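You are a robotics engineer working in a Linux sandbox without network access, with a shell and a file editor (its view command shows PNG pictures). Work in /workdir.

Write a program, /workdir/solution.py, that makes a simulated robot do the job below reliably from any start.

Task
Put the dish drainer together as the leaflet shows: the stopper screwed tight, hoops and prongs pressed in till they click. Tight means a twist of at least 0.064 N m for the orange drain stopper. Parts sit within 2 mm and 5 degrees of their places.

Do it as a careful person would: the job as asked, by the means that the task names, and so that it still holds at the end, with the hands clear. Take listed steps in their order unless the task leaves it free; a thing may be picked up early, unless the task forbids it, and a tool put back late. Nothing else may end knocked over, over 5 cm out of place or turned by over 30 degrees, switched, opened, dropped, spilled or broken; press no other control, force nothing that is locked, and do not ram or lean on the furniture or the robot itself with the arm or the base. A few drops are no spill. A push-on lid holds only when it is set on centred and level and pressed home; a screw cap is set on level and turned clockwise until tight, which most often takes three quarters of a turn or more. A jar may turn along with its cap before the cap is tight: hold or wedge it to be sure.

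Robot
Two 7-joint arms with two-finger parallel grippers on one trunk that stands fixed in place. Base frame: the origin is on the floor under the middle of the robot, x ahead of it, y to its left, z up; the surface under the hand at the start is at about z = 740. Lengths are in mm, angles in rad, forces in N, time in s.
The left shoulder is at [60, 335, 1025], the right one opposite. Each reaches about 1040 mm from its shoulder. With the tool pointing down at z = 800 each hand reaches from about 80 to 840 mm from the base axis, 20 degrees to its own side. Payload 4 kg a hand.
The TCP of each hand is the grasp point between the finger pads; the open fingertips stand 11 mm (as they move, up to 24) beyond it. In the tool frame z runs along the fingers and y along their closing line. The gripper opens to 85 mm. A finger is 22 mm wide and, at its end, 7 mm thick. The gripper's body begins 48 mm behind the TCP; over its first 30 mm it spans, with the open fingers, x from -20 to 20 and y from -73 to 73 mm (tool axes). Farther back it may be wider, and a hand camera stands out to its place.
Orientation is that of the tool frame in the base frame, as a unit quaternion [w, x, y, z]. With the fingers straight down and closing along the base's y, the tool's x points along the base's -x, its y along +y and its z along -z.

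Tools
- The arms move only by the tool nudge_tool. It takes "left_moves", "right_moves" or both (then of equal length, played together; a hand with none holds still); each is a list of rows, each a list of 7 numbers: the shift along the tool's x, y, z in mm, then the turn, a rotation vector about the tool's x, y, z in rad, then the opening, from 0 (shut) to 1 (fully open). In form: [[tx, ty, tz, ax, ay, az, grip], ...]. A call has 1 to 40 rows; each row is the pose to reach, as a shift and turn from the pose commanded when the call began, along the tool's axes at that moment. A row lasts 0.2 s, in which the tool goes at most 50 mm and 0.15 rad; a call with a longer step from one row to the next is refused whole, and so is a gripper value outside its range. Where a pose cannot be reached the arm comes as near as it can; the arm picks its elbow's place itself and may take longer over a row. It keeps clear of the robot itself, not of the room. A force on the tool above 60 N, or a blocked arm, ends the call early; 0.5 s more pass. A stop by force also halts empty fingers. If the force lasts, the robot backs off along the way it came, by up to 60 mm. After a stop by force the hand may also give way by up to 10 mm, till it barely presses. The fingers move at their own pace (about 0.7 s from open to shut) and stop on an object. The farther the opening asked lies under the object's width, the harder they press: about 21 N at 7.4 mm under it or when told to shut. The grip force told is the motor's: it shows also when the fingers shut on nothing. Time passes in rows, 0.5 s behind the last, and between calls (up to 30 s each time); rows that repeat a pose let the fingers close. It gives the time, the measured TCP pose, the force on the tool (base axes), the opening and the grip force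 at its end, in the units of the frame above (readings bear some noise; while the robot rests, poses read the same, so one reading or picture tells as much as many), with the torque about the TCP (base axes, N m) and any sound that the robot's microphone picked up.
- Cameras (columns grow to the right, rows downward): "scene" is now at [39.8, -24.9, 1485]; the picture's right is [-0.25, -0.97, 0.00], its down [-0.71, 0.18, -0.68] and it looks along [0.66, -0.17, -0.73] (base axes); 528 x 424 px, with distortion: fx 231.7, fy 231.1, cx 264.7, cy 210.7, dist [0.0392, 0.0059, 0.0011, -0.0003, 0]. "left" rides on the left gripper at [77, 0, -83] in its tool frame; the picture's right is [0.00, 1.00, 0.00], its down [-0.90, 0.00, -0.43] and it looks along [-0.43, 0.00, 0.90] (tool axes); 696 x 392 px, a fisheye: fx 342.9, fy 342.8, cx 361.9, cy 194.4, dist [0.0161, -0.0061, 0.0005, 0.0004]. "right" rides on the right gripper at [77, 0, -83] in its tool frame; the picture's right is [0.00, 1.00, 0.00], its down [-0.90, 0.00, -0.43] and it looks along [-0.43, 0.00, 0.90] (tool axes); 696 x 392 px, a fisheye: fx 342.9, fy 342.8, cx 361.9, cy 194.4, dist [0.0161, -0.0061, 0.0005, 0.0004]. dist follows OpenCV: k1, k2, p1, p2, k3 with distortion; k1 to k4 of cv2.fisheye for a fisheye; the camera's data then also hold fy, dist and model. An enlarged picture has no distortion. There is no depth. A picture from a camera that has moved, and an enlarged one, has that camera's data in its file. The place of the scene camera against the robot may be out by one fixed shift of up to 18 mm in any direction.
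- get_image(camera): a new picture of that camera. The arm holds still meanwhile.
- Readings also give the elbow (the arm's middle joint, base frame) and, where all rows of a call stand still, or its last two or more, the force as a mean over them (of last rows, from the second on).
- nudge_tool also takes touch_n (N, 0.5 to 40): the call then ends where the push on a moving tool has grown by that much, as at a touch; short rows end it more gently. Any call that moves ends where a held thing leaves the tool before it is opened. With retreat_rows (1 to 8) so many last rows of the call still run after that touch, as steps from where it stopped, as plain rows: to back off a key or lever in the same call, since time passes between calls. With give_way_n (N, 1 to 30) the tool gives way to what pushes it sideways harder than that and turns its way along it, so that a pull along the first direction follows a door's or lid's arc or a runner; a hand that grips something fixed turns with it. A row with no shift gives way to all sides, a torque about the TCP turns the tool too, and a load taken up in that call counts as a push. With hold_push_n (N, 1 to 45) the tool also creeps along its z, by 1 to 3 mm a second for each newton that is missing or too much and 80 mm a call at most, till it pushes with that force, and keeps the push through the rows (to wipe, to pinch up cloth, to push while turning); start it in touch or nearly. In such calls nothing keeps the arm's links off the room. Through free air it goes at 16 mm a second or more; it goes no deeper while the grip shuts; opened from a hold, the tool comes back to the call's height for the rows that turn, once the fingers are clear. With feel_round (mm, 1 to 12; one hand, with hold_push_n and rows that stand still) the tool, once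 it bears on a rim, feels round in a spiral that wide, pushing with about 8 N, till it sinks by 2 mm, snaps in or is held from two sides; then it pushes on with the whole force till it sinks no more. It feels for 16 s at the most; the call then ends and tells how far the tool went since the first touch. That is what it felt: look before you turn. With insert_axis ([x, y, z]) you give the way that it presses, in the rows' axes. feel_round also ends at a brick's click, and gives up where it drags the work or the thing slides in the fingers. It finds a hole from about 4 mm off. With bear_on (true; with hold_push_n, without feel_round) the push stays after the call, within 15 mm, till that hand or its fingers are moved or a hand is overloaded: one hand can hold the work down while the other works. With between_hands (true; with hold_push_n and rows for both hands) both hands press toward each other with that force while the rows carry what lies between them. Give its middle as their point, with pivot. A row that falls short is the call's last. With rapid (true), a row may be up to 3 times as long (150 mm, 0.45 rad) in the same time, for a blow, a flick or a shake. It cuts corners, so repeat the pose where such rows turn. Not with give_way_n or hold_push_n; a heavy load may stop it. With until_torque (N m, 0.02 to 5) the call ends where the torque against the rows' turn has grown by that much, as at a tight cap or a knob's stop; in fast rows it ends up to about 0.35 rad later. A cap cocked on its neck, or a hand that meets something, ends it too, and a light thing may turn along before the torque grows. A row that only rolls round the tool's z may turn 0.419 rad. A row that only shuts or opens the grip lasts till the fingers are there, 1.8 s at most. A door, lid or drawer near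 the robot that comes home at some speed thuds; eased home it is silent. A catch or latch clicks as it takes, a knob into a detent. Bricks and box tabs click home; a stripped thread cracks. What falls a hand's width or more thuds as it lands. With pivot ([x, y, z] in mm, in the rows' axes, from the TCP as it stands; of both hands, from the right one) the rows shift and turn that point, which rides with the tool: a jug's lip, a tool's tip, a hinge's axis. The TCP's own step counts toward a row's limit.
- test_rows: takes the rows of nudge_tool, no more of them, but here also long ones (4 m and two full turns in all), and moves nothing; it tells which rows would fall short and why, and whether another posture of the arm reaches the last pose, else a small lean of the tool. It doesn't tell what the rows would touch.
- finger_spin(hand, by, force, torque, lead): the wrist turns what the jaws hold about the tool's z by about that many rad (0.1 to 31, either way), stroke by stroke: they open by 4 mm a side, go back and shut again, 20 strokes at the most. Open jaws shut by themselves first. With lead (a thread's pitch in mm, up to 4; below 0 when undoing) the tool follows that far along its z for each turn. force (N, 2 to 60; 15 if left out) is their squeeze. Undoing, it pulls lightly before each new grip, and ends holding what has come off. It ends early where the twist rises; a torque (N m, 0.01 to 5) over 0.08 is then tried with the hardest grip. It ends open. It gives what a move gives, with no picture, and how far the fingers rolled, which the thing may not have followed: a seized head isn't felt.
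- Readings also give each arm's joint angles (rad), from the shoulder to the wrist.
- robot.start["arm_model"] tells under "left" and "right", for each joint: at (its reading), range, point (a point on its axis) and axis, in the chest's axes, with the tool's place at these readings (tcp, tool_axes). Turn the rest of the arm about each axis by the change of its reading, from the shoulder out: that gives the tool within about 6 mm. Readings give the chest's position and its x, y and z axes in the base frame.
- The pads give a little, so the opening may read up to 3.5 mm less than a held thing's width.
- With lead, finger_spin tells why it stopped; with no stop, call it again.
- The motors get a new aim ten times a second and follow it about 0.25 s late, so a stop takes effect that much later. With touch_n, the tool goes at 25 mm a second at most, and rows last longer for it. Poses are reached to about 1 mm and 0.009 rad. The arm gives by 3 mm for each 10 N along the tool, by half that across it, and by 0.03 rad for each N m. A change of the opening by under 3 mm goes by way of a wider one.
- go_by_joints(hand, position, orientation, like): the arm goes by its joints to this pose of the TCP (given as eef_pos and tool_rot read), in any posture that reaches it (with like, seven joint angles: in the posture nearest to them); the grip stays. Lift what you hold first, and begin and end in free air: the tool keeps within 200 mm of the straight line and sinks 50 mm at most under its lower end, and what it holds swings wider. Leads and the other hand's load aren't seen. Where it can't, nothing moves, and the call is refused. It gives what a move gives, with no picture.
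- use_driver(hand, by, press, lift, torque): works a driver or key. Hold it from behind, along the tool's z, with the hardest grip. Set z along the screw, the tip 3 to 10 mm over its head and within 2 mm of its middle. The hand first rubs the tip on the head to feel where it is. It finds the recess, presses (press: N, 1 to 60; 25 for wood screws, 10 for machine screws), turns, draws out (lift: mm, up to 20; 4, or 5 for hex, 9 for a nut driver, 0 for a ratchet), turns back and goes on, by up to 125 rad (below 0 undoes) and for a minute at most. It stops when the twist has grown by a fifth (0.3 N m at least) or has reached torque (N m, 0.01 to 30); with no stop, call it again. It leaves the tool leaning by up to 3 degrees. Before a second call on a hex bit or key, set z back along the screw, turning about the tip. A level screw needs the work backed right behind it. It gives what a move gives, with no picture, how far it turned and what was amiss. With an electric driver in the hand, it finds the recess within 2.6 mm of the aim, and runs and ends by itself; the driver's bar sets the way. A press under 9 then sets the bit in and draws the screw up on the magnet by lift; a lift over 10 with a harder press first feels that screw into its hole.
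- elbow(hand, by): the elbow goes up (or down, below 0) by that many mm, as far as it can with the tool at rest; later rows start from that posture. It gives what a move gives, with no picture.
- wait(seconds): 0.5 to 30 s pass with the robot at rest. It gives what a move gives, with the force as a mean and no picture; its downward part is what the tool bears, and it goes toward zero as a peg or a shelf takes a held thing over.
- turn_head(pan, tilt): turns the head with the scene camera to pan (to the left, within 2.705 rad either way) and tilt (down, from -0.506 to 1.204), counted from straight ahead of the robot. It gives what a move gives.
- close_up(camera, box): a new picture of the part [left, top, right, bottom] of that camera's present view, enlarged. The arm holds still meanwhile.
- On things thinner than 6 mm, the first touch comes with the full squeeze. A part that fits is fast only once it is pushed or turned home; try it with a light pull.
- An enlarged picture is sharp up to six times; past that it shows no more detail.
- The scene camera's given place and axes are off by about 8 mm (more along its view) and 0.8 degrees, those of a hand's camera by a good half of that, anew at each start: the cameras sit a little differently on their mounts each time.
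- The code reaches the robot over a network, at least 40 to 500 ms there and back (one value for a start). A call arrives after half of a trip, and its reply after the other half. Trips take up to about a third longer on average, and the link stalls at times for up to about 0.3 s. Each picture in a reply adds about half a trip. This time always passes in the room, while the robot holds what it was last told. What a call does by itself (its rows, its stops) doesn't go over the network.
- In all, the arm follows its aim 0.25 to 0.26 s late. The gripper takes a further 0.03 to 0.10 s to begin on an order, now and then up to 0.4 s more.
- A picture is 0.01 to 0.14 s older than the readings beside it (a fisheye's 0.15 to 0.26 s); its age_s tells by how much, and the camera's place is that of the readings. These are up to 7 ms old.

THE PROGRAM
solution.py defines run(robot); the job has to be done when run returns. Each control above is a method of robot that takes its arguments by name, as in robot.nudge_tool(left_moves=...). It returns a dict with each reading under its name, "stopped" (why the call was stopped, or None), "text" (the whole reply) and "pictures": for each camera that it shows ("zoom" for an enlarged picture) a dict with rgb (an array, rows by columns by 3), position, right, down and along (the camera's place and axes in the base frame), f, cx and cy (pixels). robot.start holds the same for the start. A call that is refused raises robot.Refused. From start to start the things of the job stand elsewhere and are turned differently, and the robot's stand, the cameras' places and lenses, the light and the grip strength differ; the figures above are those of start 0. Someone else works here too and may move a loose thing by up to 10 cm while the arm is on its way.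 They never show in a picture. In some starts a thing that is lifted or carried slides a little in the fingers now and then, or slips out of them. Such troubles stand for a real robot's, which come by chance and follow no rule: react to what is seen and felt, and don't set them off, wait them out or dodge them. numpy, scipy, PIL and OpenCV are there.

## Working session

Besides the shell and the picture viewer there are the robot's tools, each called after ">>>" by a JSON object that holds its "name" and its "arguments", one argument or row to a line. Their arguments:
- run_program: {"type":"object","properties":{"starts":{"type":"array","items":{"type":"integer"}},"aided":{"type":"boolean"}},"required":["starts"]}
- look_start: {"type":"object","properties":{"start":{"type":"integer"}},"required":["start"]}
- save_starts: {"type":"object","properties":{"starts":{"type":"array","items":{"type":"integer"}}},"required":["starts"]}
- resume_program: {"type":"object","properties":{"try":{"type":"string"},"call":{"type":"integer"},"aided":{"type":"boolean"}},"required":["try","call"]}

Start 0 reads:
t: 0.0
left_eef_pos: [502.2, 207.3, 1043.2]
left_tool_rot: [0.0, 0.0, 1.0, -0.001]
left_wrist_force: [-0.2, -0.2, 0.8]
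left_torque: [0.01, -0.01, 0.01]
left_finger_gap: 85.4
left_finger_force: 0.1
left_joint angles: [-0.087, 0.422, -0.546, 1.396, 0.216, 1.382, 2.681]
left_elbow: [227.7, 349.8, 1408.5]
right_eef_pos: [425.5, -174.2, 1059.0]
right_tool_rot: [0.0, 0.0, 1.0, 0.0]
right_wrist_force: [-0.2, 0.2, 0.7]
right_torque: [0.02, -0.01, 0.01]
right_finger_gap: 85.3
right_finger_force: 0.1
right_joint angles: [-0.18, 0.302, -0.78, 1.552, 0.215, 1.375, 2.522]
right_elbow: [180.7, -360.8, 1425.2]
chest position: [0.0, -0.0, 1024.8]
chest axes: [[1.0, 0.0, 0.0], [0.0, 1.0, 0.0], [0.0, 0.0, 1.0]]
head pan, tilt: [-0.255, 0.822]
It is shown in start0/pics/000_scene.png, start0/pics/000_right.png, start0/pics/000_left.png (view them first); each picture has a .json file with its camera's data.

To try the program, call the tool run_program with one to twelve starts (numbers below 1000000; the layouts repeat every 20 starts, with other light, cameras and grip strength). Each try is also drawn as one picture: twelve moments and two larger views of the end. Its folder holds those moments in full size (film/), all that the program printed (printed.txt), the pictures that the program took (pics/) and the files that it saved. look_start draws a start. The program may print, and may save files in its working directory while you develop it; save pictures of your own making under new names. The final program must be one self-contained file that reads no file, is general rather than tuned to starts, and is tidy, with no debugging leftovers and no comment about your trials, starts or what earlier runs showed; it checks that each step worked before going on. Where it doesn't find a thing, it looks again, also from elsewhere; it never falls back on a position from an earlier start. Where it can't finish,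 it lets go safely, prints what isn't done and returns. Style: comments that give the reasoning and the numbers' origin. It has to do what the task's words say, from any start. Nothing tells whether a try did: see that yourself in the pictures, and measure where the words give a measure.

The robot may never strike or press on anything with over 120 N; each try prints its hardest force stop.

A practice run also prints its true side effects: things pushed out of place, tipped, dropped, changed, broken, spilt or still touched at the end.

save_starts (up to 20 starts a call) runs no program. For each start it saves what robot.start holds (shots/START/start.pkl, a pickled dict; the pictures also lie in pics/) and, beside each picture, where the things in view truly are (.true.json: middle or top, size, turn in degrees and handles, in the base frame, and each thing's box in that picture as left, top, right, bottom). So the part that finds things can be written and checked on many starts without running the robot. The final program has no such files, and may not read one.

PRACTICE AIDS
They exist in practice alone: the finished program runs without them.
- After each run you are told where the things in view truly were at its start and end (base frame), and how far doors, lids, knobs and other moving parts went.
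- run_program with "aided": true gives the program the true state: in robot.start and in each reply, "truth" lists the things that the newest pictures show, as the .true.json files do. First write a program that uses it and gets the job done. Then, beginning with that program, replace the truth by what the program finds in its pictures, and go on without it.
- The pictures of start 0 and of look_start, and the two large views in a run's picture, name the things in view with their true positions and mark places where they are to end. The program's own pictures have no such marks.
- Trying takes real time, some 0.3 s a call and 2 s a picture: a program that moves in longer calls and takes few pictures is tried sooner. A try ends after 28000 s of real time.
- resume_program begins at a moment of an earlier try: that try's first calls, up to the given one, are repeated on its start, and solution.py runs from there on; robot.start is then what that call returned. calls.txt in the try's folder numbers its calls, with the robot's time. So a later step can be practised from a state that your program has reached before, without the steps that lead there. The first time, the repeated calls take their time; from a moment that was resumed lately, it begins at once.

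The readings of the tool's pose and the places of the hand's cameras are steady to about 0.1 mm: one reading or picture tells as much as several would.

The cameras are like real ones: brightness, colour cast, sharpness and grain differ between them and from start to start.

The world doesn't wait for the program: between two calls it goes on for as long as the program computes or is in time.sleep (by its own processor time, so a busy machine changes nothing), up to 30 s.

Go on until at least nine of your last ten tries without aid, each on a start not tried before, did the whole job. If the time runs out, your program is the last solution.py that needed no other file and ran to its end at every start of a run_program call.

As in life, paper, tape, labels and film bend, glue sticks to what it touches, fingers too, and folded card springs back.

```bash
cd /workdir; ls -laR . | head -50; cat start0/pics/*.json
```

```text
.:
total 16
drwxr-xr-x  4 agent agent 4096 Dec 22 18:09 .
drwxr-xr-x 22 root  root  4096 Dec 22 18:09 ..
drwxr-xr-x  2 agent agent 4096 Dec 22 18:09 pics
drwxr-xr-x  3 agent agent 4096 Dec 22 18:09 start0

./pics:
total 8
drwxr-xr-x 2 agent agent 4096 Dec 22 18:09 .
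drwxr-xr-x 4 agent agent 4096 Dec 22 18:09 ..

./start0:
total 12
drwxr-xr-x 3 agent agent 4096 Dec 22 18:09 .
drwxr-xr-x 4 agent agent 4096 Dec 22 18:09 ..
drwxr-xr-x 2 agent agent 4096 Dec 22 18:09 pics

./start0/pics:
total 1068
drwxr-xr-x 2 agent agent   4096 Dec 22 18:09 .
drwxr-xr-x 3 agent agent   4096 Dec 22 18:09 ..
-rw-r--r-- 1 agent agent    271 Jan  1  1970 000_left.json
-rw-r--r-- 1 agent agent 374339 Jan  1  1970 000_left.png
-rw-r--r-- 1 agent agent    270 Jan  1  1970 000_right.json
-rw-r--r-- 1 agent agent 383844 Jan  1  1970 000_right.png
-rw-r--r-- 1 agent agent    273 Jan  1  1970 000_scene.json
-rw-r--r-- 1 agent agent 308701 Jan  1  1970 000_scene.png
{"position": [425.3, 207.9, 1126.5], "right": [-0.0001, 1.0, -0.0006], "down": [0.9024, 0.0004, 0.4307], "along": [0.4308, -0.0004, -0.9024], "f": 342.9, "cx": 361.9, "cy": 194.4, "fy": 342.8, "dist": [0.0161, -0.0061, 0.0005, 0.0004], "model": "fisheye", "age_s": 0.259}{"position": [349.4, -173.9, 1141.9], "right": [0.0001, 1.0, 0.0013], "down": [0.9025, -0.0007, 0.4306], "along": [0.4306, 0.0011, -0.9025], "f": 342.9, "cx": 361.9, "cy": 194.4, "fy": 342.8, "dist": [0.0161, -0.0061, 0.0005, 0.0004], "model": "fisheye", "age_s": 0.192}{"position": [39.8, -24.9, 1485.0], "right": [-0.2521, -0.9677, 0.0], "down": [-0.7092, 0.1848, -0.6804], "along": [0.6584, -0.1715, -0.7329], "f": 231.7, "cx": 264.7, "cy": 210.7, "fy": 231.1, "dist": [0.0392, 0.0059, 0.0011, -0.0003, 0], "model": "radial", "age_s": 0.04}
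```

View /workdir/start0/pics/000_scene.png

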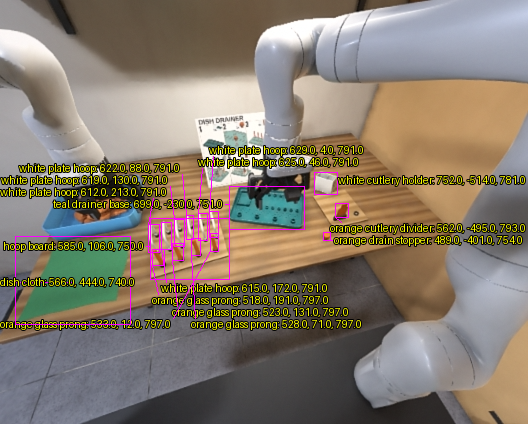

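View /workdir/start0/pics/000_right.png

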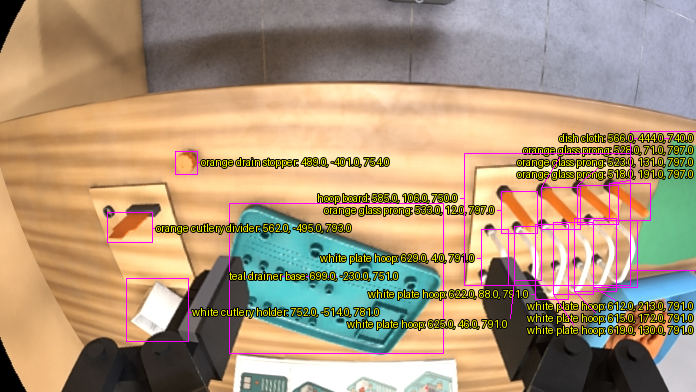

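View /workdir/start0/pics/000_left.png

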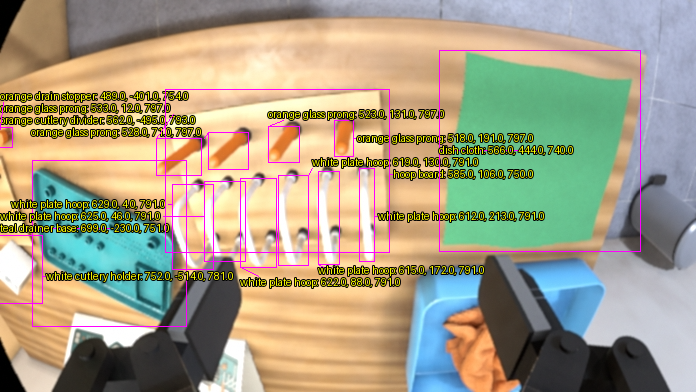

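>>> {"name": "save_starts", "arguments": {
  "starts": [0,1,2,3,4,5,6,7,8,9,10,11,12,13,14,15,16,17,18,19]
}}

```text
shots/0: start.pkl, pics/000_scene.true.json, pics/000_right.true.json, pics/000_left.true.json
shots/1: start.pkl, pics/000_scene.true.json, pics/000_right.true.json, pics/000_left.true.json
shots/2: start.pkl, pics/000_scene.true.json, pics/000_right.true.json, pics/000_left.true.json
shots/3: start.pkl, pics/000_scene.true.json, pics/000_right.true.json, pics/000_left.true.json
shots/4: start.pkl, pics/000_scene.true.json, pics/000_right.true.json, pics/000_left.true.json
shots/5: start.pkl, pics/000_scene.true.json, pics/000_right.true.json, pics/000_left.true.json
shots/6: start.pkl, pics/000_scene.true.json, pics/000_right.true.json, pics/000_left.true.json
shots/7: start.pkl, pics/000_scene.true.json, pics/000_right.true.json, pics/000_left.true.json
shots/8: start.pkl, pics/000_scene.true.json, pics/000_right.true.json, pics/000_left.true.json
shots/9: start.pkl, pics/000_scene.true.json, pics/000_right.true.json, pics/000_left.true.json
shots/10: start.pkl, pics/000_scene.true.json, pics/000_right.true.json, pics/000_left.true.json
shots/11: start.pkl, pics/000_scene.true.json, pics/000_right.true.json, pics/000_left.true.json
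shots/12: start.pkl, pics/000_scene.true.json, pics/000_right.true.json, pics/000_left.true.json
shots/13: start.pkl, pics/000_scene.true.json, pics/000_right.true.json, pics/000_left.true.json
shots/14: start.pkl, pics/000_scene.true.json, pics/000_right.true.json, pics/000_left.true.json
shots/15: start.pkl, pics/000_scene.true.json, pics/000_right.true.json, pics/000_left.true.json
shots/16: start.pkl, pics/000_scene.true.json, pics/000_right.true.json, pics/000_left.true.json
shots/17: start.pkl, pics/000_scene.true.json, pics/000_right.true.json, pics/000_left.true.json
shots/18: start.pkl, pics/000_scene.true.json, pics/000_right.true.json, pics/000_left.true.json
shots/19: start.pkl, pics/000_scene.true.json, pics/000_right.true.json, pics/000_left.true.json
```

```bash
cd /workdir; python3 -c "import sys,cv2,numpy,scipy,PIL;print(sys.version,cv2.__version__,numpy.__version__,scipy.__version__)"; nproc; free -g; pip list 2>/dev/null | head -50
```

```text
3.13.15 (main, Aug  5 2026, 12:25:43) [GCC 15.3.0] 4.12.0 2.3.5 1.16.1
2
               total        used        free      shared  buff/cache   available
Mem:               3           0           3           0           0           3
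Swap:              0           0           0
```

```bash
cd /workdir; ls shots/0/pics; cat shots/0/pics/000_scene.true.json; python3 -c "
import pickle
d=pickle.load(open('shots/0/start.pkl','rb'))
for k,v in d.items():
    if k=='pictures':
        for c,p in v.items(): print(c,{a:(b if a!='rgb' else b.shape) for a,b in p.items()})
    else: print(k,repr(v))
"
```

```text
000_left.json
000_left.png
000_left.true.json
000_right.json
000_right.png
000_right.true.json
000_scene.json
000_scene.png
000_scene.true.json
{"time_s": 0.0, "things": [{"name": "teal drainer base", "centre": [699.0, -230.0, 751.0], "size": [300.0, 200.0, 22.0], "yaw": 67.0, "tilt": 0, "foot_top_z": [740.0, 762.0], "box": [229, 186, 304, 229]}, {"name": "white cutlery holder", "centre": [752.0, -514.0, 781.0], "size": [48.0, 80.0, 72.0], "yaw": 131.0, "tilt": 7, "foot_top_z": [740.0, 822.0], "box": [314, 172, 337, 194]}, {"name": "orange cutlery divider", "centre": [562.0, -495.0, 793.0], "size": [42.0, 2.0, 88.0], "yaw": -88.0, "tilt": 0, "foot_top_z": [749.0, 837.0], "box": [335, 203, 348, 217]}, {"name": "white plate hoop", "centre": [612.0, 213.0, 791.0], "size": [11.0, 91.0, 84.0], "yaw": -85.0, "tilt": 0, "foot_top_z": [749.0, 833.0], "box": [148, 224, 159, 252]}, {"name": "white plate hoop", "centre": [615.0, 172.0, 791.0], "size": [11.0, 91.0, 84.0], "yaw": -85.0, "tilt": 0, "foot_top_z": [749.0, 833.0], "box": [161, 222, 171, 249]}, {"name": "white plate hoop", "centre": [619.0, 130.0, 791.0], "size": [11.0, 91.0, 84.0], "yaw": -85.0, "tilt": 0, "foot_top_z": [749.0, 833.0], "box": [174, 219, 184, 246]}, {"name": "white plate hoop", "centre": [622.0, 88.0, 791.0], "size": [11.0, 91.0, 84.0], "yaw": -85.0, "tilt": 0, "foot_top_z": [749.0, 833.0], "box": [186, 215, 193, 239]}, {"name": "white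 plate hoop", "centre": [625.0, 46.0, 791.0], "size": [11.0, 91.0, 84.0], "yaw": -85.0, "tilt": 0, "foot_top_z": [749.0, 833.0], "box": [198, 213, 207, 240]}, {"name": "white plate hoop", "centre": [629.0, 4.0, 791.0], "size": [11.0, 91.0, 84.0], "yaw": -85.0, "tilt": 0, "foot_top_z": [749.0, 833.0], "box": [209, 211, 218, 237]}, {"name": "orange glass prong", "centre": [518.0, 191.0, 797.0], "size": [17.0, 17.0, 96.0], "yaw": 95.0, "tilt": 0, "foot_top_z": [749.0, 845.0], "box": [152, 249, 164, 265]}, {"name": "orange glass prong", "centre": [523.0, 131.0, 797.0], "size": [17.0, 17.0, 96.0], "yaw": 95.0, "tilt": 0, "foot_top_z": [749.0, 845.0], "box": [172, 243, 183, 260]}, {"name": "orange glass prong", "centre": [528.0, 71.0, 797.0], "size": [17.0, 17.0, 96.0], "yaw": 95.0, "tilt": 0, "foot_top_z": [749.0, 845.0], "box": [191, 238, 200, 255]}, {"name": "orange glass prong", "centre": [533.0, 12.0, 797.0], "size": [17.0, 17.0, 96.0], "yaw": 95.0, "tilt": 0, "foot_top_z": [749.0, 845.0], "box": [210, 233, 218, 251]}, {"name": "orange drain stopper", "centre": [489.0, -401.0, 754.0], "size": [25.0, 25.0, 28.0], "yaw": 13.0, "tilt": 0, "foot_top_z": [740.0, 768.0], "box": [323, 232, 330, 240]}, {"name": "hoop board", "centre": [585.0, 106.0, 750.0], "size": [260.0, 190.0, 21.0], "yaw": -85.0, "tilt": 0, "foot_top_z": [740.0, 761.0], "box": [150, 218, 229, 279]}, {"name": "dish cloth", "centre": [566.0, 444.0, 740.0], "corners": [[439.0, 574.0, 741.0], [434.0, 325.0, 741.0], [687.0, 318.0, 741.0], [691.0, 567.0, 741.0]], "top_z": 742.0, "own_corners": [[439.0, 574.0, 741.0], [434.0, 325.0, 741.0], [687.0, 318.0, 741.0], [691.0, 567.0, 741.0]], "lies_open": 1.0, "box": [15, 236, 130, 324]}]}stopped None
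text 't: 0.0\nleft_eef_pos: [502.2, 207.3, 1043.2]\nleft_tool_rot: [0.0, 0.0, 1.0, -0.001]\nleft_wrist_force: [-0.2, -0.2, 0.8]\nleft_torque: [0.01, -0.01, 0.01]\nleft_finger_gap: 85.4\nleft_finger_force: 0.1\nleft_joint angles: [-0.087, 0.422, -0.546, 1.396, 0.216, 1.382, 2.681]\nleft_elbow: [227.7, 349.8, 1408.5]\nright_eef_pos: [425.5, -174.2, 1059.0]\nright_tool_rot: [0.0, 0.0, 1.0, 0.0]\nright_wrist_force: [-0.2, 0.2, 0.7]\nright_torque: [0.02, -0.01, 0.01]\nright_finger_gap: 85.3\nright_finger_force: 0.1\nright_joint angles: [-0.18, 0.302, -0.78, 1.552, 0.215, 1.375, 2.522]\nright_elbow: [180.7, -360.8, 1425.2]\nchest position: [0.0, -0.0, 1024.8]\nchest axes: [[1.0, 0.0, 0.0], [0.0, 1.0, 0.0], [0.0, 0.0, 1.0]]\nhead pan, tilt: [-0.255, 0.822]'
t 0.0
left_eef_pos [502.2, 207.3, 1043.2]
left_tool_rot [0.0, 0.0, 1.0, -0.001]
left_wrist_force [-0.2, -0.2, 0.8]
left_torque [0.01, -0.01, 0.01]
left_finger_gap 85.4
left_finger_force 0.1
left_joint angles [-0.087, 0.422, -0.546, 1.396, 0.216, 1.382, 2.681]
left_elbow [227.7, 349.8, 1408.5]
right_eef_pos [425.5, -174.2, 1059.0]
right_tool_rot [0.0, 0.0, 1.0, 0.0]
right_wrist_force [-0.2, 0.2, 0.7]
right_torque [0.02, -0.01, 0.01]
right_finger_gap 85.3
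right_finger_force 0.1
right_joint angles [-0.18, 0.302, -0.78, 1.552, 0.215, 1.375, 2.522]
right_elbow [180.7, -360.8, 1425.2]
chest position [0.0, -0.0, 1024.8]
chest axes [[1.0, 0.0, 0.0], [0.0, 1.0, 0.0], [0.0, 0.0, 1.0]]
head pan, tilt [-0.255, 0.822]
scene {'position': array([  39.8,  -24.9, 1485. ]), 'right': array([-0.2521, -0.9677,  0.    ]), 'down': array([-0.7092,  0.1848, -0.6804]), 'along': array([ 0.6584, -0.1715, -0.7329]), 'f': 231.7, 'cx': 264.7, 'cy': 210.7, 'fy': 231.1, 'dist': array([ 0.0392,  0.0059,  0.0011, -0.0003,  0.    ]), 'model': 'radial', 'age_s': 0.04, 'rgb': (424, 528, 3)}
right {'position': array([ 349.4, -173.9, 1141.9]), 'right': array([1.0e-04, 1.0e+00, 1.3e-03]), 'down': array([ 9.025e-01, -7.000e-04,  4.306e-01]), 'along': array([ 0.4306,  0.0011, -0.9025]), 'f': 342.9, 'cx': 361.9, 'cy': 194.4, 'fy': 342.8, 'dist': array([ 0.0161, -0.0061,  0.0005,  0.0004]), 'model': 'fisheye', 'age_s': 0.192, 'rgb': (392, 696, 3)}
left {'position': array([ 425.3,  207.9, 1126.5]), 'right': array([-1.e-04,  1.e+00, -6.e-04]), 'down': array([9.024e-01, 4.000e-04, 4.307e-01]), 'along': array([ 4.308e-01, -4.000e-04, -9.024e-01]), 'f': 342.9, 'cx': 361.9, 'cy': 194.4, 'fy': 342.8, 'dist': array([ 0.0161, -0.0061,  0.0005,  0.0004]), 'model': 'fisheye', 'age_s': 0.259, 'rgb': (392, 696, 3)}
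arm_model {'left': {'at': [-0.08639, 0.42167, -0.54542, 1.39661, 0.21729, 1.38213, 2.68083], 'range': [[-3.05433, 3.05433], [-2.19911, 2.19911], [-3.05433, 3.05433], [0.03491, 2.53073], [-3.05433, 3.05433], [-2.04204, 2.04204], [-3.05433, 3.05433]], 'point': [[60.0, 330.0, -128.4], [59.5, 335.4, 0.0], [144.8, 349.1, 191.9], [228.1, 350.9, 385.2], [409.0, 254.2, 347.7], [502.1, 207.8, 328.0], [502.1, 207.5, 160.5]], 'axis': [[0.0, 0.0, -1.0], [-0.0864, 0.9963, 0.0], [0.4078, 0.0353, 0.9124], [0.3978, 0.8926, -0.2124], [0.8801, -0.4366, -0.1865], [0.4443, 0.8959, -0.0007], [0.0006, -0.001, -1.0]], 'slides': [False, False, False, False, False, False, False], 'tcp': [502.2, 207.3, 18.5], 'tool_axes': [[-1.0, -0.0003, -0.0006], [-0.0003, 1.0, -0.001], [0.0006, -0.001, -1.0]]}, 'right': {'at': [-0.17959, 0.30264, -0.77999, 1.55107, 0.2152, 1.37602, 2.52235], 'range': [[-3.05433, 3.05433], [-2.19911, 2.19911], [-3.05433, 3.05433], [0.03491, 2.53073], [-3.05433, 3.05433], [-2.04204, 2.04204], [-3.05433, 3.05433]], 'point': [[60.0, -330.0, -128.4], [59.0, -335.3, 0.0], [119.6, -352.8, 200.8], [177.9, -358.7, 403.0], [341.0, -234.8, 364.1], [425.6, -174.3, 343.6], [425.5, -174.2, 176.2]], 'axis': [[0.0, 0.0, 1.0], [0.1786, 0.9839, 0.0], [-0.2933, 0.0532, -0.9545], [-0.5334, 0.8195, 0.2096], [-0.799, -0.5695, 0.1931], [-0.5804, 0.8143, 0.0001], [-0.0004, -0.0003, 1.0]], 'slides': [False, False, False, False, False, False, False], 'tcp': [425.6, -174.1, 34.1], 'tool_axes': [[-1.0, 0.0, -0.0004], [0.0, 1.0, 0.0003], [0.0004, 0.0003, -1.0]]}}
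```

```bash
cd /workdir; python3 -c "
import pickle,numpy as np,cv2
for part in range(2):
    ims=[]
    for s in range(part*10,part*10+10):
        d=pickle.load(open(f'shots/{s}/start.pkl','rb'))
        im=d['pictures']['scene']['rgb'][:,:,::-1].copy()
        cv2.putText(im,str(s),(5,25),0,1,(0,0,255),2)
        ims.append(im[:330])
    ims+= [ims[0]*0]*2
    cv2.imwrite(f'pics/scenes{part}.png',np.vstack([np.hstack(ims[i*3:i*3+3]) for i in range(4)]))
"
```

```text
(no output)
```

View /workdir/pics/scenes0.png

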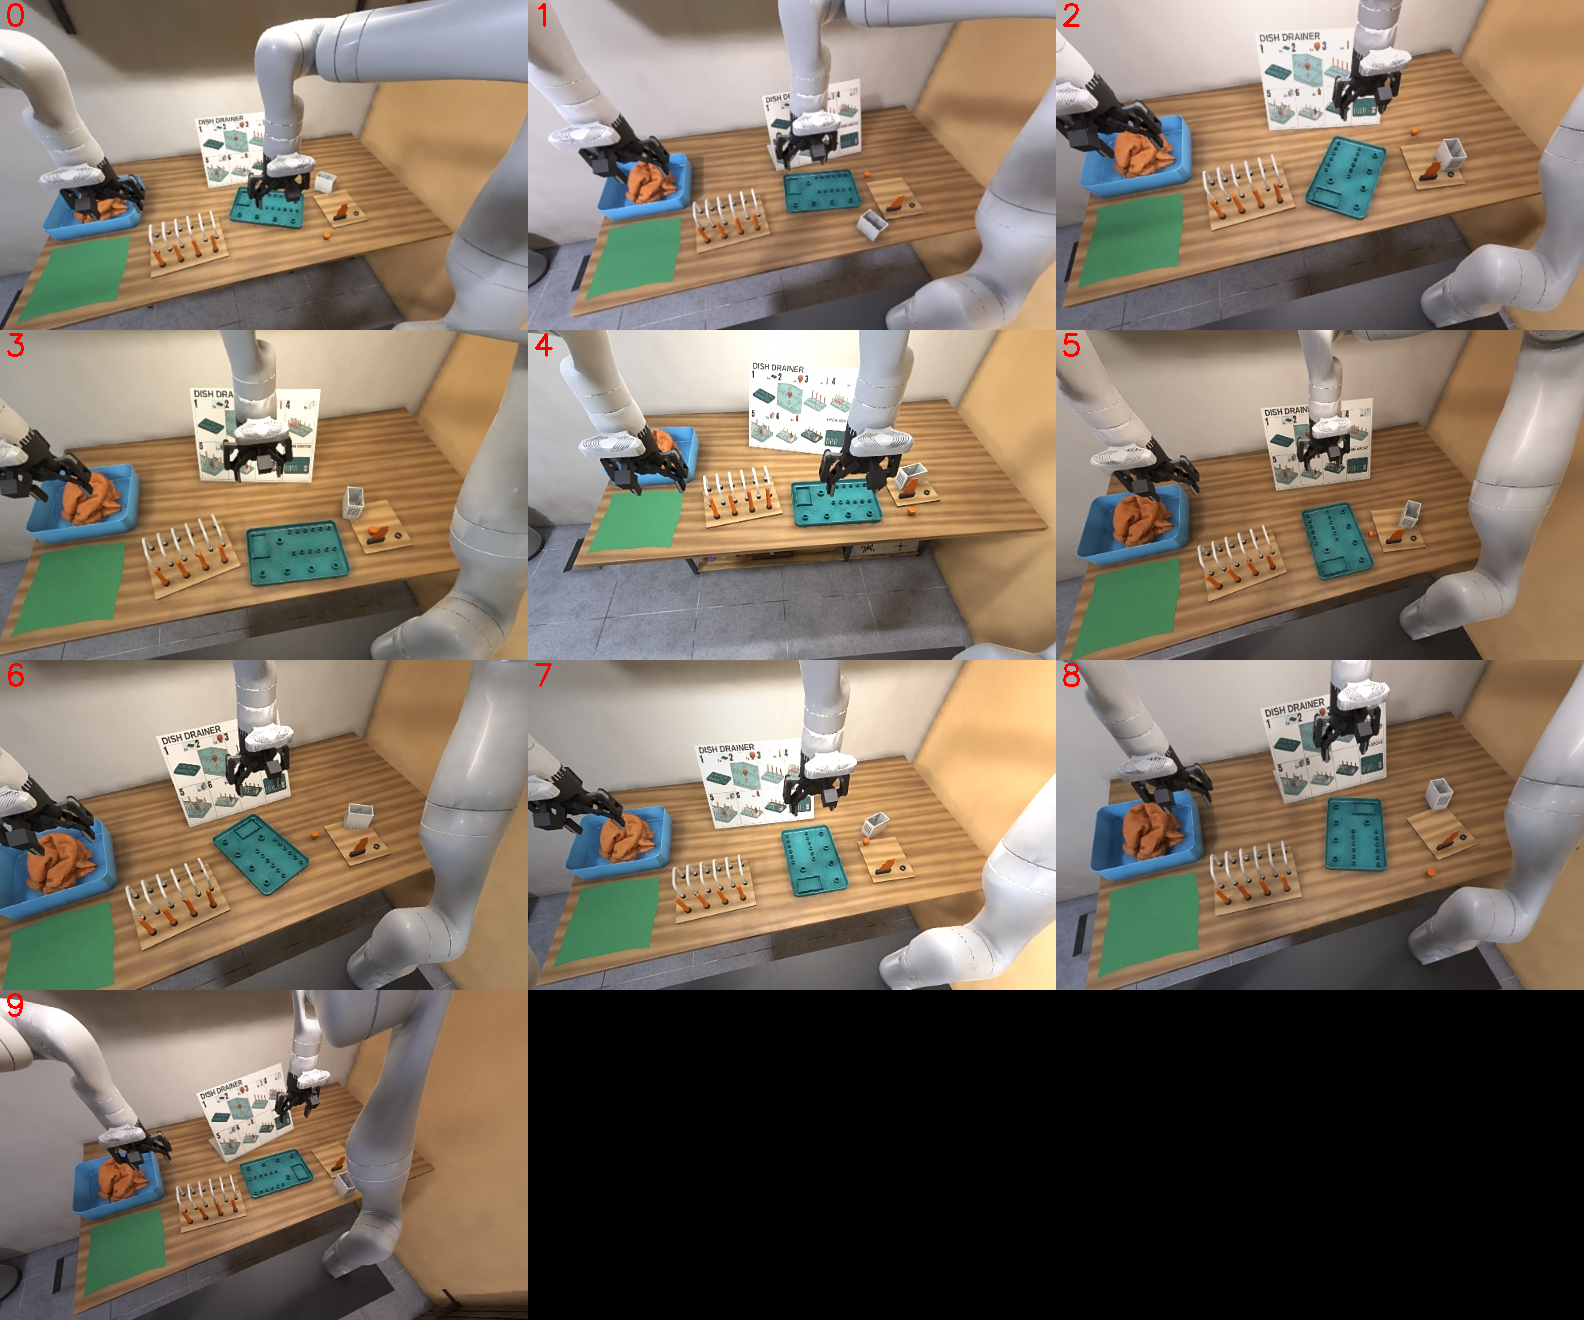

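View /workdir/pics/scenes1.png

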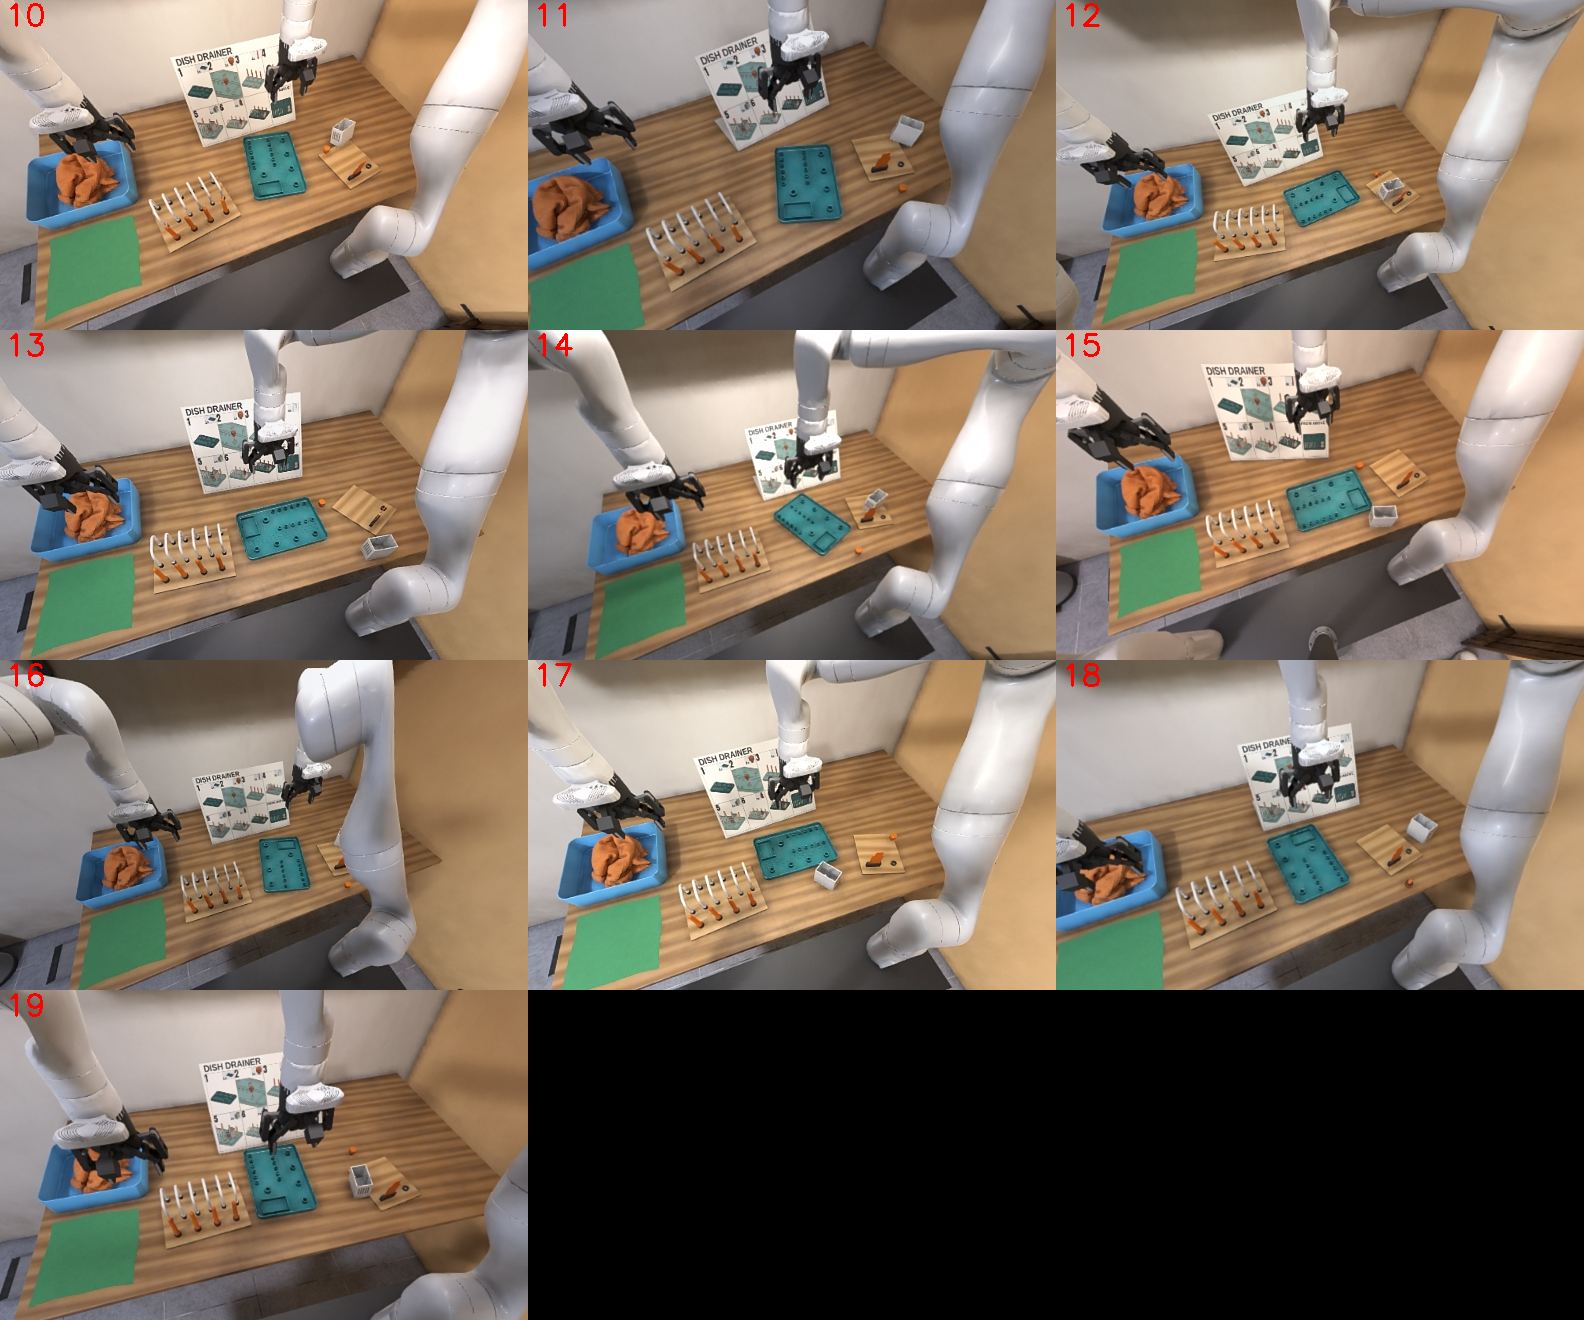

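```bash
cd /workdir; cat > truth.py <<'E'
import json,glob
def things(s):
    out={}
    for c in ['scene','left','right']:
        for t in json.load(open(f'/workdir/shots/{s}/pics/000_{c}.true.json'))['things']:
            out[(t['name'],tuple(t['centre']))]=t
    return list(out.values())
if __name__=='__main__':
  import pickle
  for s in range(20):
    T=things(s)
    d=pickle.load(open(f'shots/{s}/start.pkl','rb'))
    print('---',s,d['left_eef_pos'],d['right_eef_pos'])
    seen={}
    for t in T:
        seen.setdefault(t['name'],[]).append(t)
    for n,l in seen.items():
        t=l[0]
        print('  ',len(l),n,t['centre'],t.get('size'),t.get('yaw'),t.get('tilt'))
E
python3 truth.py
```

```text
--- 0 [502.2, 207.3, 1043.2] [425.5, -174.2, 1059.0]
   1 teal drainer base [699.0, -230.0, 751.0] [300.0, 200.0, 22.0] 67.0 0
   1 white cutlery holder [752.0, -514.0, 781.0] [48.0, 80.0, 72.0] 131.0 7
   1 orange cutlery divider [562.0, -495.0, 793.0] [42.0, 2.0, 88.0] -88.0 0
   6 white plate hoop [612.0, 213.0, 791.0] [11.0, 91.0, 84.0] -85.0 0
   4 orange glass prong [518.0, 191.0, 797.0] [17.0, 17.0, 96.0] 95.0 0
   1 orange drain stopper [489.0, -401.0, 754.0] [25.0, 25.0, 28.0] 13.0 0
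   1 hoop board [585.0, 106.0, 750.0] [260.0, 190.0, 21.0] -85.0 0
   1 dish cloth [566.0, 444.0, 740.0] None None None
--- 1 [476.8, 260.4, 1068.8] [441.1, -129.9, 1061.1]
   1 teal drainer base [587.0, -243.0, 751.0] [300.0, 200.0, 22.0] 83.0 0
   1 white cutlery holder [368.0, -366.0, 776.0] [48.0, 80.0, 72.0] -65.0 0
   1 orange cutlery divider [429.0, -488.0, 793.0] [42.0, 2.0, 88.0] -91.0 0
   6 white plate hoop [544.0, 236.0, 791.0] [11.0, 91.0, 84.0] -86.0 0
   4 orange glass prong [451.0, 215.0, 797.0] [17.0, 17.0, 96.0] 94.0 0
   1 orange drain stopper [618.0, -460.0, 754.0] [25.0, 25.0, 28.0] 31.0 0
   1 hoop board [517.0, 129.0, 750.0] [260.0, 190.0, 21.0] -86.0 0
   1 dish cloth [466.0, 444.0, 740.0] None None None
--- 2 [474.1, 265.6, 1048.3] [491.0, -232.8, 1022.0]
   1 teal drainer base [514.0, -224.0, 751.0] [300.0, 200.0, 22.0] 145.0 0
   1 white cutlery holder [478.0, -560.0, 785.0] [48.0, 80.0, 72.0] 80.0 0
   1 orange cutlery divider [431.0, -472.0, 793.0] [42.0, 2.0, 88.0] -96.0 0
   6 white plate hoop [550.0, 214.0, 791.0] [11.0, 91.0, 84.0] -86.0 0
   4 orange glass prong [456.0, 193.0, 797.0] [17.0, 17.0, 96.0] 94.0 0
   1 orange drain stopper [635.0, -513.0, 754.0] [25.0, 25.0, 28.0] 32.0 0
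   1 hoop board [522.0, 107.0, 750.0] [260.0, 190.0, 21.0] -86.0 0
   1 dish cloth [466.0, 444.0, 740.0] None None None
--- 3 [485.5, 357.6, 1026.2] [454.0, -71.5, 1037.8]
   1 teal drainer base [391.0, -167.0, 751.0] [300.0, 200.0, 22.0] 86.0 0
   1 white cutlery holder [516.0, -391.0, 785.0] [48.0, 80.0, 72.0] 72.0 0
   1 orange cutlery divider [379.0, -424.0, 793.0] [42.0, 2.0, 88.0] -88.0 0
   6 white plate hoop [447.0, 266.0, 791.0] [11.0, 91.0, 84.0] -76.0 0
   4 orange glass prong [358.0, 229.0, 797.0] [17.0, 17.0, 96.0] 104.0 0
   1 orange drain stopper [411.0, -423.0, 763.0] [25.0, 25.0, 28.0] 82.0 0
   1 dish cloth [416.0, 494.0, 740.0] None None None
   1 hoop board [437.0, 156.0, 750.0] [260.0, 190.0, 21.0] -76.0 0
--- 4 [490.5, 234.3, 1035.1] [423.2, -180.1, 1062.7]
   1 teal drainer base [671.0, -226.0, 751.0] [300.0, 200.0, 22.0] 89.0 0
   1 white cutlery holder [731.0, -507.0, 785.0] [48.0, 80.0, 72.0] 15.0 0
   1 orange cutlery divider [670.0, -484.0, 793.0] [42.0, 2.0, 88.0] -85.0 0
   6 white plate hoop [731.0, 214.0, 791.0] [11.0, 91.0, 84.0] -81.0 0
   4 orange glass prong [639.0, 184.0, 797.0] [17.0, 17.0, 96.0] 99.0 0
   1 orange drain stopper [596.0, -476.0, 754.0] [25.0, 25.0, 28.0] -75.0 0
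   1 hoop board [712.0, 104.0, 750.0] [260.0, 190.0, 21.0] -81.0 0
   1 dish cloth [666.0, 444.0, 740.0] None None None
--- 5 [491.7, 231.1, 1024.3] [517.5, -165.8, 1006.0]
   1 teal drainer base [409.0, -186.0, 751.0] [300.0, 200.0, 22.0] 179.0 0
   1 white cutlery holder [408.0, -478.0, 785.0] [48.0, 80.0, 72.0] -128.0 0
   1 orange cutlery divider [333.0, -386.0, 793.0] [42.0, 2.0, 88.0] -98.0 0
   6 white plate hoop [426.0, 263.0, 791.0] [11.0, 91.0, 84.0] -83.0 0
   4 orange glass prong [334.0, 237.0, 797.0] [17.0, 17.0, 96.0] 97.0 0
   1 orange drain stopper [386.0, -326.0, 753.0] [25.0, 25.0, 28.0] -15.0 90
   1 hoop board [404.0, 155.0, 750.0] [260.0, 190.0, 21.0] -83.0 0
   1 dish drainer leaflet [783.0, -234.0, 873.0] [420.0, 193.0, 265.0] -96.0 0
--- 6 [499.1, 215.2, 1036.2] [499.5, -214.4, 1047.0]
   1 teal drainer base [527.0, -223.0, 751.0] [300.0, 200.0, 22.0] 18.0 0
   1 white cutlery holder [509.0, -598.0, 785.0] [48.0, 80.0, 72.0] 147.0 0
   1 orange cutlery divider [387.0, -523.0, 793.0] [42.0, 2.0, 88.0] -93.0 0
   6 white plate hoop [471.0, 184.0, 791.0] [11.0, 91.0, 84.0] -85.0 0
   4 orange glass prong [378.0, 161.0, 797.0] [17.0, 17.0, 96.0] 95.0 0
   1 orange drain stopper [512.0, -429.0, 754.0] [25.0, 25.0, 28.0] -120.0 0
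   1 hoop board [445.0, 76.0, 750.0] [260.0, 190.0, 21.0] -85.0 0
   1 dish cloth [416.0, 394.0, 740.0] None None None
--- 7 [511.2, 363.6, 1032.1] [433.3, -153.5, 1069.3]
   1 teal drainer base [495.0, -194.0, 751.0] [300.0, 200.0, 22.0] 179.0 0
   1 white cutlery holder [580.0, -476.0, 776.0] [48.0, 80.0, 72.0] -161.0 0
   1 orange cutlery divider [380.0, -430.0, 793.0] [42.0, 2.0, 88.0] -93.0 0
   6 white plate hoop [471.0, 279.0, 791.0] [11.0, 91.0, 84.0] -88.0 0
   4 orange glass prong [377.0, 261.0, 797.0] [17.0, 17.0, 96.0] 92.0 0
   1 orange drain stopper [516.0, -416.0, 763.0] [25.0, 25.0, 28.0] 82.0 0
   1 dish cloth [416.0, 494.0, 740.0] None None None
   1 orange t-shirt [711.0, 479.0, 775.0] None None None
--- 8 [515.8, 171.1, 992.3] [496.6, -221.5, 1060.6]
   1 teal drainer base [475.0, -277.0, 751.0] [300.0, 200.0, 22.0] -19.0 0
   1 white cutlery holder [519.0, -607.0, 782.0] [48.0, 80.0, 72.0] 81.0 8
   1 orange cutlery divider [330.0, -538.0, 793.0] [42.0, 2.0, 88.0] -83.0 0
   6 white plate hoop [441.0, 187.0, 791.0] [11.0, 91.0, 84.0] -94.0 0
   4 orange glass prong [345.0, 178.0, 797.0] [17.0, 17.0, 96.0] 86.0 0
   1 orange drain stopper [251.0, -444.0, 754.0] [25.0, 25.0, 28.0] 14.0 0
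   1 hoop board [399.0, 85.0, 750.0] [260.0, 190.0, 21.0] -94.0 0
   1 orange t-shirt [661.0, 379.0, 775.0] None None None
--- 9 [527.8, 129.4, 985.6] [512.9, -360.4, 1024.3]
   1 teal drainer base [511.0, -303.0, 751.0] [300.0, 200.0, 22.0] -92.0 0
   1 white cutlery holder [316.0, -536.0, 776.0] [48.0, 80.0, 72.0] 88.0 0
   1 orange cutlery divider [417.0, -572.0, 793.0] [42.0, 2.0, 88.0] -90.0 0
   6 white plate hoop [510.0, 116.0, 791.0] [11.0, 91.0, 84.0] -96.0 0
   4 orange glass prong [414.0, 111.0, 797.0] [17.0, 17.0, 96.0] 84.0 0
   1 orange drain stopper [339.0, -686.0, 754.0] [25.0, 25.0, 28.0] -127.0 0
   1 hoop board [464.0, 15.0, 750.0] [260.0, 190.0, 21.0] -96.0 0
   1 orange t-shirt [711.0, 329.0, 775.0] None None None
--- 10 [511.7, 183.2, 994.2] [536.0, -325.8, 1003.6]
   1 teal drainer base [497.0, -270.0, 751.0] [300.0, 200.0, 22.0] 169.0 0
   1 white cutlery holder [512.0, -580.0, 782.0] [48.0, 80.0, 72.0] -160.0 13
   1 orange cutlery divider [325.0, -529.0, 793.0] [42.0, 2.0, 88.0] -80.0 0
   6 white plate hoop [429.0, 172.0, 791.0] [11.0, 91.0, 84.0] -81.0 0
   4 orange glass prong [337.0, 143.0, 797.0] [17.0, 17.0, 96.0] 99.0 0
   1 orange drain stopper [469.0, -488.0, 763.0] [25.0, 25.0, 28.0] 155.0 0
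   1 hoop board [411.0, 63.0, 750.0] [260.0, 190.0, 21.0] -81.0 0
   1 dish drainer leaflet [780.0, -250.0, 873.0] [420.0, 193.0, 265.0] -90.0 0
--- 11 [525.7, 137.7, 1025.4] [468.9, -275.4, 1038.5]
   1 teal drainer base [417.0, -297.0, 751.0] [300.0, 200.0, 22.0] 156.0 0
   1 white cutlery holder [412.0, -701.0, 782.0] [48.0, 80.0, 72.0] 129.0 8
   1 orange cutlery divider [336.0, -536.0, 793.0] [42.0, 2.0, 88.0] -106.0 0
   6 white plate hoop [411.0, 179.0, 791.0] [11.0, 91.0, 84.0] -86.0 0
   4 orange glass prong [317.0, 157.0, 797.0] [17.0, 17.0, 96.0] 94.0 0
   1 orange drain stopper [237.0, -550.0, 754.0] [25.0, 25.0, 28.0] -101.0 0
   1 hoop board [384.0, 72.0, 750.0] [260.0, 190.0, 21.0] -86.0 0
   1 orange t-shirt [661.0, 379.0, 775.0] None None None
--- 12 [535.4, 326.2, 987.9] [500.9, -210.6, 1047.6]
   1 teal drainer base [465.0, -210.0, 751.0] [300.0, 200.0, 22.0] -81.0 0
   1 white cutlery holder [382.0, -500.0, 785.0] [48.0, 80.0, 72.0] 3.0 0
   1 orange cutlery divider [327.0, -517.0, 793.0] [42.0, 2.0, 88.0] -74.0 0
   6 white plate hoop [444.0, 211.0, 791.0] [11.0, 91.0, 84.0] -100.0 0
   4 orange glass prong [348.0, 213.0, 797.0] [17.0, 17.0, 96.0] 80.0 0
   1 orange drain stopper [501.0, -508.0, 752.0] [25.0, 25.0, 28.0] -107.0 65
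   1 orange t-shirt [661.0, 429.0, 775.0] None None None
   1 blue washing tub [650.0, 430.0, 775.0] [290.0, 260.0, 70.0] -90.0 0
--- 13 [468.1, 276.0, 1015.2] [514.5, -175.2, 977.6]
   1 teal drainer base [435.0, -204.0, 751.0] [300.0, 200.0, 22.0] 91.0 0
   1 white cutlery holder [246.0, -485.0, 776.0] [48.0, 80.0, 72.0] 175.0 0
   1 orange cutlery divider [354.0, -544.0, 793.0] [42.0, 2.0, 88.0] -60.0 0
   6 white plate hoop [443.0, 224.0, 791.0] [11.0, 91.0, 84.0] -94.0 0
   4 orange glass prong [347.0, 216.0, 797.0] [17.0, 17.0, 96.0] 86.0 0
   1 orange drain stopper [488.0, -392.0, 754.0] [25.0, 25.0, 28.0] -137.0 0
   1 dish drainer leaflet [762.0, -174.0, 873.0] [420.0, 193.0, 265.0] -93.0 0
   1 hoop board [401.0, 122.0, 750.0] [260.0, 190.0, 21.0] -94.0 0
--- 14 [451.8, 84.3, 1058.1] [465.5, -280.7, 1025.8]
   1 teal drainer base [500.0, -334.0, 751.0] [300.0, 200.0, 22.0] -158.0 0
   1 white cutlery holder [468.0, -632.0, 785.0] [48.0, 80.0, 72.0] 17.0 0
   1 orange cutlery divider [409.0, -559.0, 793.0] [42.0, 2.0, 88.0] -102.0 0
   6 white plate hoop [496.0, 136.0, 791.0] [11.0, 91.0, 84.0] -93.0 0
   4 orange glass prong [401.0, 126.0, 797.0] [17.0, 17.0, 96.0] 87.0 0
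   1 orange drain stopper [290.0, -438.0, 754.0] [25.0, 25.0, 28.0] -150.0 0
   1 hoop board [456.0, 33.0, 750.0] [260.0, 190.0, 21.0] -93.0 0
   1 dish drainer leaflet [804.0, -397.0, 873.0] [420.0, 193.0, 265.0] -91.0 0
--- 15 [488.6, 237.7, 1043.2] [510.8, -185.7, 1001.4]
   1 teal drainer base [411.0, -198.0, 751.0] [300.0, 200.0, 22.0] -90.0 0
   1 white cutlery holder [256.0, -348.0, 776.0] [48.0, 80.0, 72.0] 161.0 0
   1 orange cutlery divider [363.0, -497.0, 793.0] [42.0, 2.0, 88.0] -77.0 0
   6 white plate hoop [418.0, 231.0, 791.0] [11.0, 91.0, 84.0] -94.0 0
   4 orange glass prong [322.0, 222.0, 797.0] [17.0, 17.0, 96.0] 86.0 0
   1 orange drain stopper [509.0, -377.0, 754.0] [25.0, 25.0, 28.0] 170.0 0
   1 dish drainer leaflet [768.0, -108.0, 873.0] [420.0, 193.0, 265.0] -109.0 0
   1 hoop board [376.0, 129.0, 750.0] [260.0, 190.0, 21.0] -94.0 0
--- 16 [532.9, 105.4, 1024.3] [567.0, -389.7, 1005.5]
   1 teal drainer base [506.0, -312.0, 751.0] [300.0, 200.0, 22.0] -16.0 0
   1 white cutlery holder [497.0, -634.0, 785.0] [48.0, 80.0, 72.0] -49.0 0
   1 orange cutlery divider [383.0, -540.0, 793.0] [42.0, 2.0, 88.0] -97.0 0
   6 white plate hoop [510.0, 113.0, 791.0] [11.0, 91.0, 84.0] -93.0 0
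   4 orange glass prong [414.0, 102.0, 797.0] [17.0, 17.0, 96.0] 87.0 0
   1 orange drain stopper [291.0, -512.0, 754.0] [25.0, 25.0, 28.0] 178.0 0
   1 hoop board [470.0, 9.0, 750.0] [260.0, 190.0, 21.0] -93.0 0
   1 dish drainer leaflet [830.0, -252.0, 873.0] [420.0, 193.0, 265.0] -92.0 0
--- 17 [500.4, 212.6, 1033.1] [506.4, -196.8, 999.0]
   1 teal drainer base [509.0, -200.0, 751.0] [300.0, 200.0, 22.0] 89.0 0
   1 white cutlery holder [341.0, -266.0, 776.0] [48.0, 80.0, 72.0] -55.0 0
   1 orange cutlery divider [339.0, -456.0, 793.0] [42.0, 2.0, 88.0] -107.0 0
   6 white plate hoop [414.0, 213.0, 791.0] [11.0, 91.0, 84.0] -85.0 0
   4 orange glass prong [321.0, 190.0, 797.0] [17.0, 17.0, 96.0] 95.0 0
   1 orange drain stopper [425.0, -590.0, 763.0] [25.0, 25.0, 28.0] -18.0 0
   1 dish drainer leaflet [772.0, -152.0, 873.0] [420.0, 193.0, 265.0] -85.0 0
   1 hoop board [388.0, 106.0, 750.0] [260.0, 190.0, 21.0] -85.0 0
--- 18 [486.8, 241.1, 983.0] [490.7, -233.9, 1041.5]
   1 teal drainer base [517.0, -219.0, 751.0] [300.0, 200.0, 22.0] 2.0 0
   1 white cutlery holder [458.0, -667.0, 776.0] [48.0, 80.0, 72.0] -76.0 0
   1 orange cutlery divider [381.0, -498.0, 793.0] [42.0, 2.0, 88.0] -80.0 0
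   6 white plate hoop [496.0, 179.0, 791.0] [11.0, 91.0, 84.0] -87.0 0
   4 orange glass prong [402.0, 158.0, 797.0] [17.0, 17.0, 96.0] 93.0 0
   1 orange drain stopper [287.0, -495.0, 754.0] [25.0, 25.0, 28.0] -170.0 180
   1 hoop board [467.0, 72.0, 750.0] [260.0, 190.0, 21.0] -87.0 0
   1 dish cloth [416.0, 394.0, 740.0] None None None
--- 19 [433.6, 153.2, 1054.5] [424.3, -177.3, 1063.9]
   1 teal drainer base [589.0, -200.0, 751.0] [300.0, 200.0, 22.0] 178.0 0
   1 white cutlery holder [485.0, -451.0, 782.0] [48.0, 80.0, 72.0] 80.0 11
   1 orange cutlery divider [423.0, -526.0, 793.0] [42.0, 2.0, 88.0] -80.0 0
   6 white plate hoop [544.0, 170.0, 791.0] [11.0, 91.0, 84.0] -86.0 0
   4 orange glass prong [450.0, 149.0, 797.0] [17.0, 17.0, 96.0] 94.0 0
   1 orange drain stopper [642.0, -503.0, 754.0] [25.0, 25.0, 28.0] -50.0 0
   1 hoop board [516.0, 63.0, 750.0] [260.0, 190.0, 21.0] -86.0 0
   1 dish cloth [466.0, 394.0, 740.0] None None None
```

```bash
cd /workdir; mkdir -p dev; cat > dev/base0.py <<'E'
import numpy as np, cv2, pickle, math
from scipy.spatial.transform import Rotation as Rot

def qmat(q): return Rot.from_quat([q[1],q[2],q[3],q[0]]).as_matrix()
def mq(R):
    q=Rot.from_matrix(R).as_quat(); return [float(q[3]),float(q[0]),float(q[1]),float(q[2])]
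def rz(a): return Rot.from_rotvec([0,0,a]).as_matrix()
DOWN=np.diag([-1.,1,-1])
class B:
    def __init__(s,robot):
        s.r=robot; s.last=robot.start; s.n=0
        s.grip={'left':1.0,'right':1.0}
    def pose(s,h):
        return np.array(s.last[h+'_eef_pos'],float), qmat(s.last[h+'_tool_rot'])
    def do(s,name,**k):
        o=getattr(s.r,name)(**k)
        if 'left_eef_pos' in o: s.last=o
        return o
    def move(s,h,p,R,g=None,step=45,**k):
        if g is None: g=s.grip[h]
        s.grip[h]=g
        p0,R0=s.pose(h)
        d=R0.T@(np.array(p,float)-p0); w=Rot.from_matrix(R0.T@R).as_rotvec()
        n=max(1,int(np.ceil(max(np.linalg.norm(d)/step,np.linalg.norm(w)/0.14))))
        rows=[[*map(float,d*(i+1)/n),*map(float,w*(i+1)/n),g] for i in range(n)]
        return s.do('nudge_tool',**{h+'_moves':rows},**k)
    def save(s,o,name):
        pickle.dump(o,open(f'{name}.pkl','wb'))
        for c,p in o['pictures'].items():
            cv2.imwrite(f'my_{name}_{c}.png',p['rgb'][:,:,::-1])
E
cat dev/base0.py > solution.py; cat >> solution.py <<'E'
def run(robot):
    b=B(robot)
    o=b.move('right',[300,-500,1100],DOWN); print(o['text']); print(o.keys(), o['pictures'].keys())
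    o=b.do('get_image',camera='scene'); b.save(o,'s0'); print(o['text'])
    o=b.do('close_up',camera='scene',box=[185,50,330,160]); b.save(o,'leaf'); print(o['text'])
    for i,(x,y) in enumerate([(190,60),(255,55),(195,105),(255,100)]):
        o=b.do('close_up',camera='scene',box=[x,y,x+70,y+55]); b.save(o,f'leaf{i}')
    # hand camera at the leaflet
    R=Rot.from_rotvec([0,-0.75,0]).as_matrix()@DOWN
    o=b.move('right',[560,-110,950],R); print(o['text'])
    o=b.do('get_image',camera='right'); b.save(o,'h0')
    for i,(x,y) in enumerate([(150,20),(350,20),(150,150),(350,150)]):
        o=b.do('close_up',camera='right',box=[x,y,x+220,y+150]); b.save(o,f'hleaf{i}')
    print(o['text'])
E
```

```text
(no output)
```

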